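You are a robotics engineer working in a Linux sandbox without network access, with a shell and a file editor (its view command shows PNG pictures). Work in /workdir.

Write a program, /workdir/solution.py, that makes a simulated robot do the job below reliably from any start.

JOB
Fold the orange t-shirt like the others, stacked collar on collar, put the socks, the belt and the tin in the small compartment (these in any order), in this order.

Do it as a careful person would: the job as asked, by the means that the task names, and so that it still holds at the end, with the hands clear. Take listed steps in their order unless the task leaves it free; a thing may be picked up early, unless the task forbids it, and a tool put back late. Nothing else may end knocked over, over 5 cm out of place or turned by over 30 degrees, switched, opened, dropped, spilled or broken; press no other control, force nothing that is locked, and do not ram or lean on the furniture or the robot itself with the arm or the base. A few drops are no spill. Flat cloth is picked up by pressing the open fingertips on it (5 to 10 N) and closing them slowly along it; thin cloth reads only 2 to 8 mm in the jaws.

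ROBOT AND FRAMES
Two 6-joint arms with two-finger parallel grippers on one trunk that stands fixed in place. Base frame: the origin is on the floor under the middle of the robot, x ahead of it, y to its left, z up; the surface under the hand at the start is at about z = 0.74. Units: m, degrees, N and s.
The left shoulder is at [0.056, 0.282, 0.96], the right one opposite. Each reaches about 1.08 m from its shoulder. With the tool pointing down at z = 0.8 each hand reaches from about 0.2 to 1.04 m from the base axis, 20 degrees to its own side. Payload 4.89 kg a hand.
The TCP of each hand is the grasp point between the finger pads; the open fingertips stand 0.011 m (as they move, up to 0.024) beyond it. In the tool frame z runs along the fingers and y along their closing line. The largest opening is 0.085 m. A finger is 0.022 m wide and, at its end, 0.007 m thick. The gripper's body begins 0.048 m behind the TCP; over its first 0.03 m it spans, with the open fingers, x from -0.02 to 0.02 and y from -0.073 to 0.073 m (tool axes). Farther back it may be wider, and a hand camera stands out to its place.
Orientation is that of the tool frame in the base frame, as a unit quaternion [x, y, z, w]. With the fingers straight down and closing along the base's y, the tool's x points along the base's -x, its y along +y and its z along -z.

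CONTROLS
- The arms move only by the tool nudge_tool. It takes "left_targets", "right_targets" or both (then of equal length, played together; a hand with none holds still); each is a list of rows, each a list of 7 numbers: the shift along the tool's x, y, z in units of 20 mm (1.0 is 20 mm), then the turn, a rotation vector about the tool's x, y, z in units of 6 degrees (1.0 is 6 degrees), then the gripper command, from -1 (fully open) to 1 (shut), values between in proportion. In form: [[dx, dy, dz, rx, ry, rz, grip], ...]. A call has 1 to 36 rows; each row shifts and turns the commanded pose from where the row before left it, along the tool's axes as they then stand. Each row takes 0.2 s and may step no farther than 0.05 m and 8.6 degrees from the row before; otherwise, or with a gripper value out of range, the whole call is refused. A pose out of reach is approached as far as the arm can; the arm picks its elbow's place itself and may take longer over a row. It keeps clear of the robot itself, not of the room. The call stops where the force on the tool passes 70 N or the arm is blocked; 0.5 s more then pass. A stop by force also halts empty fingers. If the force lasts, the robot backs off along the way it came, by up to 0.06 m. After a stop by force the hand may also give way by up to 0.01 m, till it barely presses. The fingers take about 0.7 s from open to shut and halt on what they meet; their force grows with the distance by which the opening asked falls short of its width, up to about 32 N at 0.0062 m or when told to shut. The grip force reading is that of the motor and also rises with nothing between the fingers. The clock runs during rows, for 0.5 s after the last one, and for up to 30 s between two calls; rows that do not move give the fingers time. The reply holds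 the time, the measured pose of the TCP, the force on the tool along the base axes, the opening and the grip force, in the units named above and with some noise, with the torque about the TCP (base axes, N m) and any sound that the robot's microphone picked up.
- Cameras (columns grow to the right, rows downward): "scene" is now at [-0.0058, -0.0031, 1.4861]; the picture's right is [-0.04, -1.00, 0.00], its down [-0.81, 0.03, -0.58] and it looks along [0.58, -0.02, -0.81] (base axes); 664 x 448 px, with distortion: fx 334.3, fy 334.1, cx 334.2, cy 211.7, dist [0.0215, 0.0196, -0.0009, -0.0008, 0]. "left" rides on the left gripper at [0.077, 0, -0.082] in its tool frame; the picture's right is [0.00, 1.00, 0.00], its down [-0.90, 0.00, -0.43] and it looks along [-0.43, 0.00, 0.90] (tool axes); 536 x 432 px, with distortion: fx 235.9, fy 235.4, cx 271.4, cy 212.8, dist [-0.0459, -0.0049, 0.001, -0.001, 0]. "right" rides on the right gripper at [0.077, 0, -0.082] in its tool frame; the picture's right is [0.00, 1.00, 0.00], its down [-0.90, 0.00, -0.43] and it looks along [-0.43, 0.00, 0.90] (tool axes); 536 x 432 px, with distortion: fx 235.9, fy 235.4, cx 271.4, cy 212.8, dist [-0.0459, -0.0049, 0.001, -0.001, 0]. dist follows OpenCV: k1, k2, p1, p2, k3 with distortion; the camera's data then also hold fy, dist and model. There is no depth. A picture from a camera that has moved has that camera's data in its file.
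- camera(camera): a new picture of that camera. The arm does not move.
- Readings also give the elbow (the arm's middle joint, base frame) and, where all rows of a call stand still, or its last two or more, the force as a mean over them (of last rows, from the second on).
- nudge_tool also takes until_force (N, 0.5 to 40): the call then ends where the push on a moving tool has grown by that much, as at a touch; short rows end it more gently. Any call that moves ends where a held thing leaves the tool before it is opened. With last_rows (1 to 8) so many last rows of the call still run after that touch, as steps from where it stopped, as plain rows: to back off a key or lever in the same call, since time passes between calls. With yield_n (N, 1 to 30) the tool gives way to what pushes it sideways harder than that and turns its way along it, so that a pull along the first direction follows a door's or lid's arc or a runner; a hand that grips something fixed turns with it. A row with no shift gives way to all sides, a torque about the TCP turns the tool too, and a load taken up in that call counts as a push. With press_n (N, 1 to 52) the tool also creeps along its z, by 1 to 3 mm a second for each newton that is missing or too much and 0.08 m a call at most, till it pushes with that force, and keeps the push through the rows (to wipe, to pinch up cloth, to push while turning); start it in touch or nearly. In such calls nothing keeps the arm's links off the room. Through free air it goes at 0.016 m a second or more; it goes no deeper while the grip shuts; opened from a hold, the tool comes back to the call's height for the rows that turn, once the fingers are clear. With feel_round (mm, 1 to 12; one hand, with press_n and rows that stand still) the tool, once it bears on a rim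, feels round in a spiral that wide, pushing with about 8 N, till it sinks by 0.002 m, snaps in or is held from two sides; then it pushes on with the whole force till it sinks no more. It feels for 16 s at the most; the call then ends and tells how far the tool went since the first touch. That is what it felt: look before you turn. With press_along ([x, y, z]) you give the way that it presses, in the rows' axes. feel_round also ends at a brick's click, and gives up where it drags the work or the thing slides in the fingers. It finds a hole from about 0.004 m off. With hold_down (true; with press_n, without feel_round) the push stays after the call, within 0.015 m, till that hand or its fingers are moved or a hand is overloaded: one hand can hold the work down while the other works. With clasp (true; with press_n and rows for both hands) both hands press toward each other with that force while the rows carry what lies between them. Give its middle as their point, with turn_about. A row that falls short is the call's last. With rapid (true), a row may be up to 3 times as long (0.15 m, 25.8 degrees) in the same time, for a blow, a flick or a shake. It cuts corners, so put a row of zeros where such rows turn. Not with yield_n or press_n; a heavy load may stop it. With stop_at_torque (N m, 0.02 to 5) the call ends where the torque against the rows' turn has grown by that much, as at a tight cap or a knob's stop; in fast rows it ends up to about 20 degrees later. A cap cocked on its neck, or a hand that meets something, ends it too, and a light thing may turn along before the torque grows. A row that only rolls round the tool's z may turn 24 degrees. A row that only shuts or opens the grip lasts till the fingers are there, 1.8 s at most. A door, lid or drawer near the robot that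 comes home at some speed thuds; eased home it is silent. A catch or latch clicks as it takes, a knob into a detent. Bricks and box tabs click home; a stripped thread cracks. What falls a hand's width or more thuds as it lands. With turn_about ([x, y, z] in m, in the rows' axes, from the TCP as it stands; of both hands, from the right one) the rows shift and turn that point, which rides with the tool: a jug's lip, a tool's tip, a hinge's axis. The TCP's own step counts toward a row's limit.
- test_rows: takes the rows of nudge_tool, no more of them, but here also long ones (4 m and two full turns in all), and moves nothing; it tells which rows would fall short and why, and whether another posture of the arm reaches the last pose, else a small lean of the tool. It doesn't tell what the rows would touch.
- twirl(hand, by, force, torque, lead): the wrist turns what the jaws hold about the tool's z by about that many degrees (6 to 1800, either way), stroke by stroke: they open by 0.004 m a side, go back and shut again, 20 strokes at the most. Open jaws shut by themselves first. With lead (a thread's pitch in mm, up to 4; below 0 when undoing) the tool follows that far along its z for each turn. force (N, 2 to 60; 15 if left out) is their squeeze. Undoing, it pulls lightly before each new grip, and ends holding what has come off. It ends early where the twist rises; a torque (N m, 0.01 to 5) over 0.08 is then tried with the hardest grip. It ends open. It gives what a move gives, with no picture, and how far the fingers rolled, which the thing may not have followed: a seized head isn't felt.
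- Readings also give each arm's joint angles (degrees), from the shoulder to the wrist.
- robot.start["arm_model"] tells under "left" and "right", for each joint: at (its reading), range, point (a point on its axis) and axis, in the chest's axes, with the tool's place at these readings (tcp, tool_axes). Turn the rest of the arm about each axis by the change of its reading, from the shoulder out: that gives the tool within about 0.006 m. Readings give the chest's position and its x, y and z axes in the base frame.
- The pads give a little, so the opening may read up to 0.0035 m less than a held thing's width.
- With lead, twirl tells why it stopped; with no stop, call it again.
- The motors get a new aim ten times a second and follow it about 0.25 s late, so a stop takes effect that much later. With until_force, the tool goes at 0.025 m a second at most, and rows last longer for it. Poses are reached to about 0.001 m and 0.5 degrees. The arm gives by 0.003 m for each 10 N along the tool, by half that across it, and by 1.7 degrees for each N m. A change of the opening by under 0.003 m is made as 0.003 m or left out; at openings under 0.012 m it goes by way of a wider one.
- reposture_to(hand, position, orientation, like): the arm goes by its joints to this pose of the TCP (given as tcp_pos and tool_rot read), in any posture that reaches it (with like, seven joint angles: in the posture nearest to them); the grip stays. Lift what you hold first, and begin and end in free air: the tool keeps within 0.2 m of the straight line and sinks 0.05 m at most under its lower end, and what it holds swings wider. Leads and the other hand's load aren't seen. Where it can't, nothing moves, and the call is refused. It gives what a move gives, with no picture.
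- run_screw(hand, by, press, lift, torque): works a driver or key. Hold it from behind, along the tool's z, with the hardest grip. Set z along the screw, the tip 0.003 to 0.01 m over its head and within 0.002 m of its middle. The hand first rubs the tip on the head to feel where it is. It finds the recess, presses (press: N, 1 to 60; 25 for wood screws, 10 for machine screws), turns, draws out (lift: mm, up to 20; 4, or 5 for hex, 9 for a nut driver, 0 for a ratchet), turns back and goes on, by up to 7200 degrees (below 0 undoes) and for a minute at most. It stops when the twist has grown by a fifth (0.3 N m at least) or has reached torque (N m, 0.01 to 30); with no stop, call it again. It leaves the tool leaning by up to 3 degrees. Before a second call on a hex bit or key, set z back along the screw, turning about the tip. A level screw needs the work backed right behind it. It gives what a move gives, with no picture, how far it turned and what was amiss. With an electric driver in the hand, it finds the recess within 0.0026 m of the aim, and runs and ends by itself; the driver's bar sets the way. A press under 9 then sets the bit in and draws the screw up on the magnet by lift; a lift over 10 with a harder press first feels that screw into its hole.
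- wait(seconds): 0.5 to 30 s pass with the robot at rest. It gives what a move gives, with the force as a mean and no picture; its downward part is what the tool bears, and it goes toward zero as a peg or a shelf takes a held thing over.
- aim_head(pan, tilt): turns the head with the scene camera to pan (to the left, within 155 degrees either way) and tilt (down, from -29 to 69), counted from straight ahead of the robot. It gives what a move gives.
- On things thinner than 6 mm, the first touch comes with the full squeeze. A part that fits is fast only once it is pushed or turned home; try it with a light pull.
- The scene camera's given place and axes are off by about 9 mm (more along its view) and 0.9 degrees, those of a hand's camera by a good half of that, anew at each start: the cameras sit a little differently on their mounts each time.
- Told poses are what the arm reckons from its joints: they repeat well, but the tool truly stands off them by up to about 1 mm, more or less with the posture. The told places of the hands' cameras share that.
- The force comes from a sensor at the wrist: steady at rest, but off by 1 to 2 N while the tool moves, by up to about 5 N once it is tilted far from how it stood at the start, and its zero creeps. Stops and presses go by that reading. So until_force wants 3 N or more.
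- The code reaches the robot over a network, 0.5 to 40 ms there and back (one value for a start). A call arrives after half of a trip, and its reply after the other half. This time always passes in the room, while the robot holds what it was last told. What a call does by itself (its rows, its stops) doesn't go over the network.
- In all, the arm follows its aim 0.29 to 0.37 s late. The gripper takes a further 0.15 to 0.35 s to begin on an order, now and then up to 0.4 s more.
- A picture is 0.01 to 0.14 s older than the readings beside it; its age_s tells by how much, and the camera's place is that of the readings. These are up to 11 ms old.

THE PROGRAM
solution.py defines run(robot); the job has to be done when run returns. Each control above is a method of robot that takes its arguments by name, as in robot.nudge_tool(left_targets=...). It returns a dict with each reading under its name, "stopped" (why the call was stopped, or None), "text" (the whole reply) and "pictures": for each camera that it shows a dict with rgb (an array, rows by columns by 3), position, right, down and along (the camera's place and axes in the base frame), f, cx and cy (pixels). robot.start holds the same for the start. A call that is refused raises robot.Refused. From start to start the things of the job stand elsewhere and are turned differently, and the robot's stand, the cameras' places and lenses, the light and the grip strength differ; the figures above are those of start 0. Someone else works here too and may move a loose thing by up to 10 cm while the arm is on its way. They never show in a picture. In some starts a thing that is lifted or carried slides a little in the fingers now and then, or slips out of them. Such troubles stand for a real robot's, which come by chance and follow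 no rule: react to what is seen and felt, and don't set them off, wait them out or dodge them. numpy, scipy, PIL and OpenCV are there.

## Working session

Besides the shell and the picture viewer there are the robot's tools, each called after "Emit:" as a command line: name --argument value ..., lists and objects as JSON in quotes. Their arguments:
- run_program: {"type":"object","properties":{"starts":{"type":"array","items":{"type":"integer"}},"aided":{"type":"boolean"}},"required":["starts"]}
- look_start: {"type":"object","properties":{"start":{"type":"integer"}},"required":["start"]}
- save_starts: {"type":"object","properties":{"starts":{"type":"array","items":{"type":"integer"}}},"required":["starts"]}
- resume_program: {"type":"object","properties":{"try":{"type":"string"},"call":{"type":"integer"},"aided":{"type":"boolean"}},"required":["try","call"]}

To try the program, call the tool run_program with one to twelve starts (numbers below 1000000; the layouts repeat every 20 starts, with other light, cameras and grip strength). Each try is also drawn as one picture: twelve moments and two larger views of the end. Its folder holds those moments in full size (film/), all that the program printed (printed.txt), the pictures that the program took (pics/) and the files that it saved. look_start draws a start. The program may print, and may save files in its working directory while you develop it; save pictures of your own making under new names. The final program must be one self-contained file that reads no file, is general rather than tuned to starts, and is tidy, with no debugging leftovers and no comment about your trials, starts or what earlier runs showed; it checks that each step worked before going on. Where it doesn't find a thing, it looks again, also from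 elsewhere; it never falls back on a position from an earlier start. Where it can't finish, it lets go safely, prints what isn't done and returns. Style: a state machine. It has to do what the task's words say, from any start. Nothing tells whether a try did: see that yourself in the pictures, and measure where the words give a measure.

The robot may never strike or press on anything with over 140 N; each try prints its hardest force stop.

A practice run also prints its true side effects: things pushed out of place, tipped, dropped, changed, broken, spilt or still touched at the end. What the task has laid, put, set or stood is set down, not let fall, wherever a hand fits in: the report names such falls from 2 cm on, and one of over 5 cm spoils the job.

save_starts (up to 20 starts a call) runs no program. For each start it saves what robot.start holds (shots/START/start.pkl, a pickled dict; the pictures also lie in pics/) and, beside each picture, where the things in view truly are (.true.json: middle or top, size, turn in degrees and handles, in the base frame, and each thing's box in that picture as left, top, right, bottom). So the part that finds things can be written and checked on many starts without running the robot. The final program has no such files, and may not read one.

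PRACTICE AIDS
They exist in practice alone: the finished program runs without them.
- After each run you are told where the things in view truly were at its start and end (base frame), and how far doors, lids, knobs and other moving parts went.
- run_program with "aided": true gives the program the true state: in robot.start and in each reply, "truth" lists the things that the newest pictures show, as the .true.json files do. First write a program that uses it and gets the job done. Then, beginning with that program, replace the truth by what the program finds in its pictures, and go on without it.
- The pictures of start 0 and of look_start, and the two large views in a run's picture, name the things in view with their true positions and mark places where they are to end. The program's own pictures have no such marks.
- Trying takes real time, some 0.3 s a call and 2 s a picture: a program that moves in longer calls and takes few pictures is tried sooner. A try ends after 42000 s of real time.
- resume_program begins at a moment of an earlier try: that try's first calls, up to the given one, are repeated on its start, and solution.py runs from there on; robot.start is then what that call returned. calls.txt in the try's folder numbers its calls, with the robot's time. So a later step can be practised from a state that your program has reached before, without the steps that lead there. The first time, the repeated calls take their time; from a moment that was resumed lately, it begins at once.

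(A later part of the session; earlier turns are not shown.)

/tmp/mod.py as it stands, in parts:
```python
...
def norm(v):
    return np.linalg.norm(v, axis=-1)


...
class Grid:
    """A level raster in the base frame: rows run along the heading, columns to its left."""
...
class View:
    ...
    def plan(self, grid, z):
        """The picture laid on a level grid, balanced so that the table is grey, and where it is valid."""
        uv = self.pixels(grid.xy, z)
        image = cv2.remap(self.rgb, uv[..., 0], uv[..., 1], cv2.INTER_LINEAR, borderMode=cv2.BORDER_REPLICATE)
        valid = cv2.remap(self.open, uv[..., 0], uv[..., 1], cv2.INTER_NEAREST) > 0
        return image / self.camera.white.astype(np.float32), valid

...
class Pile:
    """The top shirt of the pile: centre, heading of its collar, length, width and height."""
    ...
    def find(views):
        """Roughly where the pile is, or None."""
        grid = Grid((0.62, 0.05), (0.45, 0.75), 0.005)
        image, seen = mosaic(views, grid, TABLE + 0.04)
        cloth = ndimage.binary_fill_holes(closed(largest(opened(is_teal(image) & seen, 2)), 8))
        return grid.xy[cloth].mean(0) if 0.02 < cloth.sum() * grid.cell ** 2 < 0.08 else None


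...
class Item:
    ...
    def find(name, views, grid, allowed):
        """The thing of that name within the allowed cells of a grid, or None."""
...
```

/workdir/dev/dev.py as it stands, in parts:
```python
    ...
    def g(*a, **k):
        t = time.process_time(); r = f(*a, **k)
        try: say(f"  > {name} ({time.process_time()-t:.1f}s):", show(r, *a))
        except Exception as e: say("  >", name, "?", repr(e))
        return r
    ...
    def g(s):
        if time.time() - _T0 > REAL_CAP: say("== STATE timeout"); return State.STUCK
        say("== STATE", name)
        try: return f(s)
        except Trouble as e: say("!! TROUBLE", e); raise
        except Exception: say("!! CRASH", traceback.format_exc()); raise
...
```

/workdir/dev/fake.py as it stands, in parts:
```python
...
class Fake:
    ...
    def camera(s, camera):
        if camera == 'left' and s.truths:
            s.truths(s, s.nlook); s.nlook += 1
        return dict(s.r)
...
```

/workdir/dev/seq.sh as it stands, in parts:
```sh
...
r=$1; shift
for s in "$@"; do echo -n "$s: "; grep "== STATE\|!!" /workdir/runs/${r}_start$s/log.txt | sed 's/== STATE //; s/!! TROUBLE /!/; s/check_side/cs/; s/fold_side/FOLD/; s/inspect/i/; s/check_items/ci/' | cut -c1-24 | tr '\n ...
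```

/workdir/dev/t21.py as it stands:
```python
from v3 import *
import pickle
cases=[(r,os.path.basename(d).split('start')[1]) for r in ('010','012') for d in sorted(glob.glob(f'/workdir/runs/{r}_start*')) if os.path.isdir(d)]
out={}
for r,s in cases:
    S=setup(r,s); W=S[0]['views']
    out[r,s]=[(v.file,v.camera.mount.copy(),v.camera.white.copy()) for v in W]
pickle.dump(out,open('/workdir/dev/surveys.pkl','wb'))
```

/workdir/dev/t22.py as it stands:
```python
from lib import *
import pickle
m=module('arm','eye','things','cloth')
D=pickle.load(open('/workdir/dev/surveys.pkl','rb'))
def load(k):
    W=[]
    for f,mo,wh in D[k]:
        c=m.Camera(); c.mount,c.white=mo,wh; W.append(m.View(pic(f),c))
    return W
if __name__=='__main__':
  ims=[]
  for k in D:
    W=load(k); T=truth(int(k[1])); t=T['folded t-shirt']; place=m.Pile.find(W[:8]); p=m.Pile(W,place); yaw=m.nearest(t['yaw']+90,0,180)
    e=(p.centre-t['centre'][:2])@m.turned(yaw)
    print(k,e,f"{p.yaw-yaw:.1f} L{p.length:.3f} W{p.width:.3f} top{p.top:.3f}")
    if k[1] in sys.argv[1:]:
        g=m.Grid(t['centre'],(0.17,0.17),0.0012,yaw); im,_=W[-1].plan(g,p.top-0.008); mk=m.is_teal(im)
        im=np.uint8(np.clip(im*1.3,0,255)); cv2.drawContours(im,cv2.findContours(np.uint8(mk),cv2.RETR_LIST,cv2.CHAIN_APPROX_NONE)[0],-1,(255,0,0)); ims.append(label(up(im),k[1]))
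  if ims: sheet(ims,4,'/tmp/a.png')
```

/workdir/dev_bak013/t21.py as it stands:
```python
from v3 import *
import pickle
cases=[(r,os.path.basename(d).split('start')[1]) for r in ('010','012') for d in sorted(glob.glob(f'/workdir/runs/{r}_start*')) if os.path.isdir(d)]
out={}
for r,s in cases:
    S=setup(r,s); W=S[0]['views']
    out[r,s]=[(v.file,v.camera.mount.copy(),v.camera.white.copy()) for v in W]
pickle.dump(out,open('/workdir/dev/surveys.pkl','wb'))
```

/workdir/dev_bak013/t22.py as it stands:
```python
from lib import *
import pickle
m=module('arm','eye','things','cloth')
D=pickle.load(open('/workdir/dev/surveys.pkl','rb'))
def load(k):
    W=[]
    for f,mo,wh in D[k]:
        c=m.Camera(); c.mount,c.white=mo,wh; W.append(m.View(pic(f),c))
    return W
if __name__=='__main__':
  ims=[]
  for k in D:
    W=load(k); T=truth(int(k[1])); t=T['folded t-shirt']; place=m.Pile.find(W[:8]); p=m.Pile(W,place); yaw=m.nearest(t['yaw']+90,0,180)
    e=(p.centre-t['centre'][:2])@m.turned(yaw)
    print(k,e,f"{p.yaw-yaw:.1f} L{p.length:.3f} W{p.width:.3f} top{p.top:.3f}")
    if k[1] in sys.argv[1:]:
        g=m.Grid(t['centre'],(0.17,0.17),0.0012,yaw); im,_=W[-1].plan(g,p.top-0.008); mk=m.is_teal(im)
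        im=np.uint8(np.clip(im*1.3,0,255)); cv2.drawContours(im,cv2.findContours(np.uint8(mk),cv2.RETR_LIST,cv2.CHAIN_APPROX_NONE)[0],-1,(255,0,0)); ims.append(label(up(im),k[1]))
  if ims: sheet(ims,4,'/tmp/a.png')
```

View /tmp/a.png

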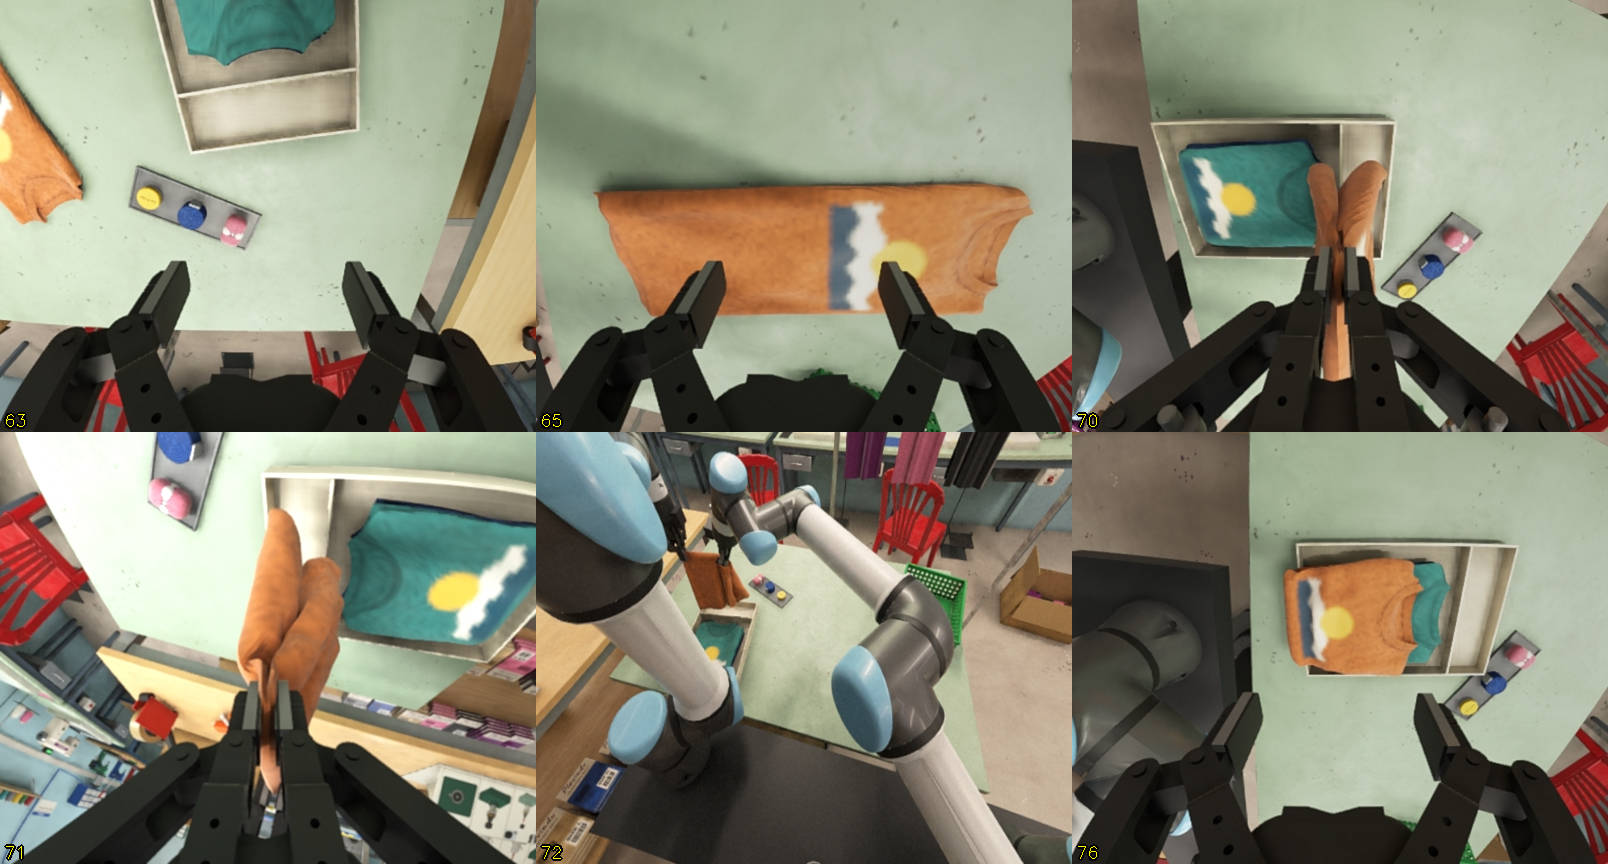

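```bash
cd /workdir/dev; cp /tmp/a.png /tmp/hang35.png; for s in 21 22 29 24 26 32 23 37 38 39 30 35; do echo -n "$s "; grep "> survey" ../runs/014_start$s/log.txt | cut -c18-; done; sed -i "s/for r in ('010','012')/for r in ('010','012','013','014')/" t21.py; sed -i 's/^out={}/out=pickle.load(open("surveys.pkl","rb"))/; s/    S=setup(r,s)/    if (r,s) in out: continue\n    S=setup(r,s)/' t21.py; python3 t21.py; cat > t26.py <<'EOF'
from t22 import *
for k in D:
    if k[0] not in sys.argv[1].split(',') : continue
    W=load(k); c=m.Pile.find(W[:8]); g=m.Grid(c,(0.17,0.17),0.002); region=m.norm(g.xy-c)<0.085; levels=m.TABLE+np.arange(0.01,0.1,0.004)
    def agreement(z):
        marks=[]
        for view in W:
            image,valid=view.plan(g,z); logs=np.log(image+10)
            marks.append((cv2.GaussianBlur(logs,(0,0),1.0)-cv2.GaussianBlur(logs,(0,0),3.0),valid&region))
        pairs=[(a[p&q].ravel(),b[p&q].ravel()) for i,(a,p) in enumerate(marks) for b,q in marks[:i]]
        return sum(a@b for a,b in pairs)/(sum(np.sqrt((a@a)*(b@b)) for a,b in pairs)+1e-9)
    print(k,np.int32(100*np.array([agreement(z) for z in levels])), np.round(W[0].camera.mount*1000,1), np.round(W[1].camera.mount*1000,1))
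EOF
python3 t26.py 014
```

```text
21 : pile [0.526 0.315] -11.4 0.230 0.190 0.788 box [0.737 0.273] -11.4 0.236 0.075 0.29
22 : pile [0.537 0.304] 11.8 0.228 0.188 0.786 box [0.751 0.346] 10.3 0.238 0.075 0.29
29 : pile [0.371 0.274] 4.2 0.228 0.190 0.786 box [0.585 0.286] 2.2 0.237 0.075 0.36
24 : pile [0.468 0.319] 6.3 0.227 0.190 0.786 box [0.681 0.34 ] 4.8 0.236 0.075 0.36
26 : pile [0.384 0.309] 0.1 0.228 0.190 0.784 box [0.599 0.308] -0.4 0.236 0.075 0.37
32 : pile [0.362 0.372] 0.8 0.224 0.187 0.784 box [0.577 0.368] -1.2 0.236 0.074 0.31
23 : pile [0.384 0.353] 10.3 0.229 0.191 0.786 box [0.596 0.388] 8.8 0.237 0.075 0.30
37 : pile [0.469 0.297] 2.5 0.222 0.186 0.788 box [0.685 0.305] 1.5 0.236 0.075 0.33
38 : pile [0.403 0.252] 3.0 0.230 0.189 0.784 box [0.619 0.258] 1.5 0.236 0.074 0.32
39 : pile [0.424 0.324] -2.3 0.226 0.190 0.786 box [0.638 0.312] -3.8 0.237 0.075 0.34
30 : pile [0.375 0.5  ] 9.9 0.231 0.192 0.784 box [0.588 0.534] 8.4 0.238 0.076 0.37
35 : pile [0.373 0.501] 8.1 0.239 0.198 0.770 box [0.584 0.533] 8.1 0.237 0.075 0.34
('014', '21') [17 21 26 32 40 54 69 80 76 59 42 30 22 17 13  9  6  5  3  3  2  2  3] [ 0.5 -2.6 -7.2 -1.8  8.6  2.3] [ 1.5  2.5 -4.2 -3.6 -4.2  1.1]
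('014', '22') [16 18 22 29 37 48 61 71 65 51 40 33 28 25 21 19 17 16 15 15 14 13 13] [ 2.6  1.6 -2.7  6.2  5.7 -1.3] [-3.2  2.9 11.   4.1  3.6 -1.3]
('014', '23') [16 22 25 28 35 49 66 71 64 49 35 25 15  9  5  3  4  5  7  8  9  9  8] [-1.4 -0.5 -7.2  7.3  2.1 -9.2] [-1.3  2.1  0.7 -1.9 -5.4 -3.2]
('014', '24') [18 21 27 35 45 58 71 77 66 47 31 21 14  9  7  6  6  8 10 12 12 12 11] [  1.2   0.7   6.2 -10.5   0.5   0.3] [-0.1  3.  -9.2 -3.8 -8.8  6.4]
('014', '26') [16 19 27 36 45 55 62 65 58 46 34 23 14  9  7  7  9 11 13 15 17 18 18] [-3.1 -3.   0.4 -3.9 -1.6  5.5] [ 1.2  2.3  3.5  6.8  1.2 -0.8]
('014', '29') [20 24 31 40 46 52 58 59 53 39 28 20 15 11  9  9 11 13 14 14 14 14 14] [ 0.8  3.2  0.7 -2.1 -2.1 15.9] [-2.1 -1.9 -9.2 -1.4 -6.9 -1.7]
('014', '30') [ 2  5 27 42 40 45 54 55 47 34 22 12  4 -1 -2  0  4  7  8  8  8  7  6] [ 4.  -2.7  3.4  2.8 -7.2  4.2] [-1.5  9.8  2.   6.6 -9.5 -1.2]
('014', '32') [19 34 37 36 38 45 52 50 42 31 22 15 10  6  5  5  9 12 13 12 10 11 13] [ 0.9 -0.4 -3.5 -0.3  6.5 -1.1] [ -1.7   1.3  -4.    0.6   0.4 -10.4]
('014', '35') [41 49 49 49 53 57 60 59 52 41 28 17  9  3  1  0  2  6  7  7  6  5  4] [  3.8  -2.7 -15.5  -0.2   3.7  -6.7] [ 3.2 -2.5 -3.1 -1.5  4.8 -1.5]
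('014', '37') [18 21 26 33 41 51 64 76 73 55 37 25 17 11  8  5  4  3  4  6  8  9  8] [ 7.1  0.5 10.3 -2.7 -3.1 -9.7] [-0.2  0.9  2.9  4.5  6.   0.2]
('014', '38') [20 24 32 41 48 54 58 61 56 41 26 14  8  5  5  6  8 10 13 15 17 18 17] [ 0.3  2.3 -0.9  2.3 -4.8  7.3] [  1.9   4.5 -15.3   7.9   0.7   3.4]
('014', '39') [15 17 24 31 39 48 59 67 59 43 28 17 10  6  3  3  4  6  9 13 16 19 21] [ 0.6 -4.3  2.   6.5  4.   6.9] [-1.9 -0.9 -4.4  3.7 -1.  -2.5]
```

```bash
cd /workdir/dev; A="21 22 26 32 23 37 38 39 30"; python3 t23.py 014 $A | cut -c1-200; python3 v3.py 014 check_stack 0.17 $A; for s in $A; do echo -n "$s "; grep "> check_stack" ../runs/014_start$s/log.txt | sed 's/.*size)//' | tr '\n' ' '; grep "> check_side.*STACK" ../runs/014_start$s/log.txt | tail -1 | sed 's/.*len/len/; s/max.*//'; done
```

```text
21 near [[-111, -80], [-109, 72]] far [[92, -98], [90, 95]] neck [100   9] ctr [-12   3] hem [[64, 47], [74, -54]] top 0.822 | hands [-87   1] span 134 lean [-0. -3.] [0. 4.] w ['8.0', '6.0']
22 near [[-114, -78], [-114, 79]] far [[94, -87], [84, 93]] neck [97 -3] ctr [-17   0] hem [[64, 37], [47, -32]] top 0.825 | hands [-91  -1] span 133 lean [15. -3.] [15.  3.] w ['7.2', '6.8']
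26 near [[-180, -602], [-143, -517]] far [[77, -667], [101, -575]] neck [ -96 -652] ctr [ -36 -597] hem [[64, -613], [23, -639]] top 0.817 | hands [-82  -2] span 126 lean [-12.  -5.] [-12.   5.] w ['6
32 near [[-82, -533], [-131, -278]] far [[262, -475], [208, -216]] neck [ 202 -416] ctr [  99 -388] hem [[-111, -319], [-67, -528]] top 0.78 | hands [-75  -4] span 129 lean [-11.  -4.] [-12.   4.] w [
23 near [[-102, -76], [-108, 75]] far [[99, -89], [79, 102]] neck [104   0] ctr [-11   4] hem [[74, 50], [62, -41]] top 0.829 | hands [-82   0] span 120 lean [-12.  -6.] [-12.   6.] w ['7.2', '7.2']
37 near [[-108, -84], [-110, 66]] far [[100, -91], [91, 87]] neck [98 -1] ctr [-11  -1] hem [[80, 42], [41, -19]] top 0.827 | hands [-82  -1] span 126 lean [-0. -5.] [0. 5.] w ['7.3', '7.3']
38 near [[-102, -89], [-110, 78]] far [[104, -70], [68, 119]] neck [98  8] ctr [-13   9] hem [[74, 76], [57, -44]] top 0.824 | hands [-86  -3] span 136 lean [-2.  0.] [0. 3.] w ['8.1', '6.7']
39 near [[-109, -79], [-105, 83]] far [[107, -86], [92, 96]] neck [102   1] ctr [-10   4] hem [[81, 56], [69, -25]] top 0.821 | hands [-85   0] span 136 lean [ 0. -2.] [-0.  3.] w ['7.2', '6.5']
30 near [[-94, -81], [-89, 81]] far [[115, -81], [91, 115]] neck [112  -3] ctr [-1  8] hem [[75, 69], [62, -28]] top 0.825 | hands [-73  -1] span 131 lean [-32.  -4.] [-21.   7.] w ['6.5', '7.9']
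21  [-0.004 -0.004  0.007  0.007  0.011  0.01 ] len 0.424 L [0.076 0.081 0.082 0.083 0.083 0.083 0.081 0.081] R [0.078 0.08  0.082 0.083 0.082 0.082 0.083 0.08 ] 
22  [-0.008 -0.004  0.003  0.003  0.011  0.008] len 0.430 L [0.079 0.079 0.079 0.079 0.082 0.082 0.082 0.085] R [0.089 0.075 0.078 0.081 0.082 0.084 0.084 0.083] 
26  [-0.004  0.001  0.012  0.005  0.016  0.004] len 0.431 L [0.075 0.078 0.079 0.079 0.079 0.078 0.075 0.076] R [0.079 0.078 0.079 0.079 0.081 0.08  0.079 0.076] 
32  [ 0.001 -0.004  0.014 -0.002  0.013  0.002] len 0.427 L [0.082 0.081 0.081 0.08  0.081 0.081 0.077 0.078] R [0.081 0.082 0.081 0.08  0.08  0.079 0.081 0.078] 
23  [-0.006  0.     0.009  0.009  0.015  0.009] len 0.431 L [0.076 0.076 0.075 0.075 0.075 0.074 0.072 0.075] R [0.084 0.079 0.074 0.072 0.07  0.07  0.075 0.079] 
37  [-0.007  0.002  0.006 -0.     0.013 -0.002] len 0.424 L [0.073 0.076 0.078 0.079 0.078 0.08  0.074 0.077] R [0.076 0.078 0.077 0.076 0.076 0.075 0.079 0.078] 
38  [-0.002  0.006  0.002  0.021  0.005  0.016] len 0.427 L [0.081 0.081 0.081 0.08  0.08  0.08  0.078 0.079] R [0.079 0.081 0.081 0.082 0.082 0.078 0.078 0.078] 
39  [-0.004  0.001  0.013  0.008  0.017  0.008] len 0.431 L [0.078 0.08  0.08  0.081 0.081 0.08  0.08  0.082] R [0.077 0.08  0.08  0.081 0.081 0.081 0.081 0.08 ] 
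30  [0.01  0.003 0.012 0.02  0.002 0.016] len 0.429 L [0.08  0.082 0.082 0.082 0.082 0.082 0.078 0.08 ] R [0.079 0.081 0.082 0.082 0.082 0.08  0.08  0.08 ] 
```

View /tmp/a.png

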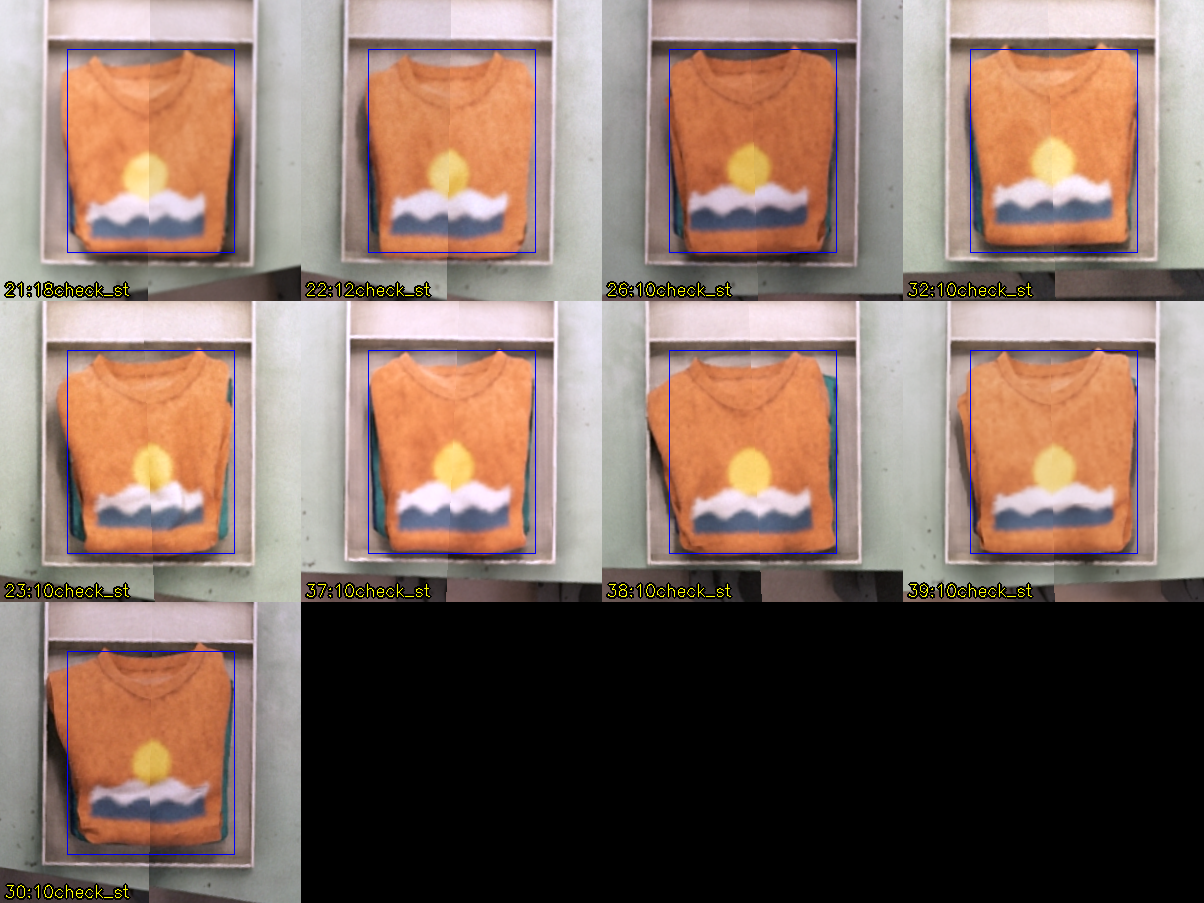

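```bash
cd /workdir/dev; ls -la; wc -l *.py | tail -40
```

```text
total 396
drwxr-xr-x 2 agent agent  4096 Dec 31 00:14 .
drwxr-xr-x 9 agent agent  4096 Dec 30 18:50 ..
-rw-r--r-- 1 agent agent  7180 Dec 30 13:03 arm.py
-rw-r--r-- 1 agent agent  5090 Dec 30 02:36 base.py
-rw-r--r-- 1 agent agent  6720 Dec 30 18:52 body.py
-rw-r--r-- 1 agent agent  3139 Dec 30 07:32 bot2.py
-rw-r--r-- 1 agent agent 11007 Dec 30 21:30 cloth.py
-rw-r--r-- 1 agent agent  2247 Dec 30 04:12 common.py
-rw-r--r-- 1 agent agent  4192 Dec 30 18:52 dev.py
-rw-r--r-- 1 agent agent   829 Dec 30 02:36 e1.py
-rw-r--r-- 1 agent agent  1661 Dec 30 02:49 e2.py
-rw-r--r-- 1 agent agent  1145 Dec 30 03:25 e3.py
-rw-r--r-- 1 agent agent  7483 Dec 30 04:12 e4.py
-rw-r--r-- 1 agent agent  9401 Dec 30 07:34 e5.py
-rw-r--r-- 1 agent agent   808 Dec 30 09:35 e6.py
-rw-r--r-- 1 agent agent  2328 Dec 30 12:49 e7.py
-rw-r--r-- 1 agent agent  8902 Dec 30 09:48 eye.py
-rw-r--r-- 1 agent agent  1879 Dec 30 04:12 fake.py
-rw-r--r-- 1 agent agent  5126 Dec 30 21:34 fake2.py
-rw-r--r-- 1 agent agent 16615 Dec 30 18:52 job.py
-rw-r--r-- 1 agent agent  2226 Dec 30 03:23 lay.py
-rw-r--r-- 1 agent agent  1289 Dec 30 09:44 lib.py
-rwxr-xr-x 1 agent agent    98 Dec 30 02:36 mk.sh
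-rwxr-xr-x 1 agent agent   108 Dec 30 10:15 mkd.sh
-rw-r--r-- 1 agent agent 12849 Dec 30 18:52 moves.py
-rw-r--r-- 1 agent agent  1621 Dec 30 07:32 room.py
-rwxr-xr-x 1 agent agent   262 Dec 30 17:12 seq.sh
-rw-r--r-- 1 agent agent 80149 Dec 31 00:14 surveys.pkl
-rw-r--r-- 1 agent agent   986 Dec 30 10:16 t10.py
-rw-r--r-- 1 agent agent   831 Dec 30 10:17 t11.py
-rw-r--r-- 1 agent agent  1089 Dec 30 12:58 t12.py
-rw-r--r-- 1 agent agent  2085 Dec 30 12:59 t13.py
-rw-r--r-- 1 agent agent  2130 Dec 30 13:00 t14.py
-rw-r--r-- 1 agent agent   888 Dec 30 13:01 t15.py
-rw-r--r-- 1 agent agent   723 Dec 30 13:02 t16.py
-rw-r--r-- 1 agent agent  2163 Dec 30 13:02 t17.py
-rw-r--r-- 1 agent agent  1149 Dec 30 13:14 t18.py
-rw-r--r-- 1 agent agent   438 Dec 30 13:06 t19.py
-rw-r--r-- 1 agent agent   515 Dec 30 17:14 t20.py
-rw-r--r-- 1 agent agent   450 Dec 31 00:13 t21.py
-rw-r--r-- 1 agent agent   915 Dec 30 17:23 t22.py
-rw-r--r-- 1 agent agent  1245 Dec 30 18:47 t23.py
-rw-r--r-- 1 agent agent  1067 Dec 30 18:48 t24.py
-rw-r--r-- 1 agent agent  1189 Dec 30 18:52 t25.py
-rw-r--r-- 1 agent agent   784 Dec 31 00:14 t26.py
-rw-r--r-- 1 agent agent   489 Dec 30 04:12 t4.py
-rw-r--r-- 1 agent agent  1286 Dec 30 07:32 t5.py
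-rw-r--r-- 1 agent agent  1475 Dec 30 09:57 t6.py
-rw-r--r-- 1 agent agent  1291 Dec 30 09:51 t7.py
-rw-r--r-- 1 agent agent  2069 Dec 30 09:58 t8.py
-rw-r--r-- 1 agent agent   419 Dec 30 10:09 t9.py
-rw-r--r-- 1 agent agent 12081 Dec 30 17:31 things.py
-rw-r--r-- 1 agent agent  1565 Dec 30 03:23 util.py
-rw-r--r-- 1 agent agent   735 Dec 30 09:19 v1.py
-rw-r--r-- 1 agent agent   472 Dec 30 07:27 v2.py
-rw-r--r-- 1 agent agent  2131 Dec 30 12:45 v3.py
-rw-r--r-- 1 agent agent  2208 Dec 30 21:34 var.py
    18 e6.py
    36 e7.py
   197 eye.py
    32 fake.py
    62 fake2.py
   348 job.py
    42 lay.py
    28 lib.py
   240 moves.py
    26 room.py
    17 t10.py
    12 t11.py
    18 t12.py
    28 t13.py
    26 t14.py
    17 t15.py
    13 t16.py
    39 t17.py
    19 t18.py
     5 t19.py
    11 t20.py
     9 t21.py
    19 t22.py
    14 t23.py
    14 t24.py
    20 t25.py
    12 t26.py
     9 t4.py
    22 t5.py
    19 t6.py
    17 t7.py
    32 t8.py
     8 t9.py
   236 things.py
    26 util.py
    16 v1.py
     8 v2.py
    37 v3.py
    48 var.py
  2936 total
```

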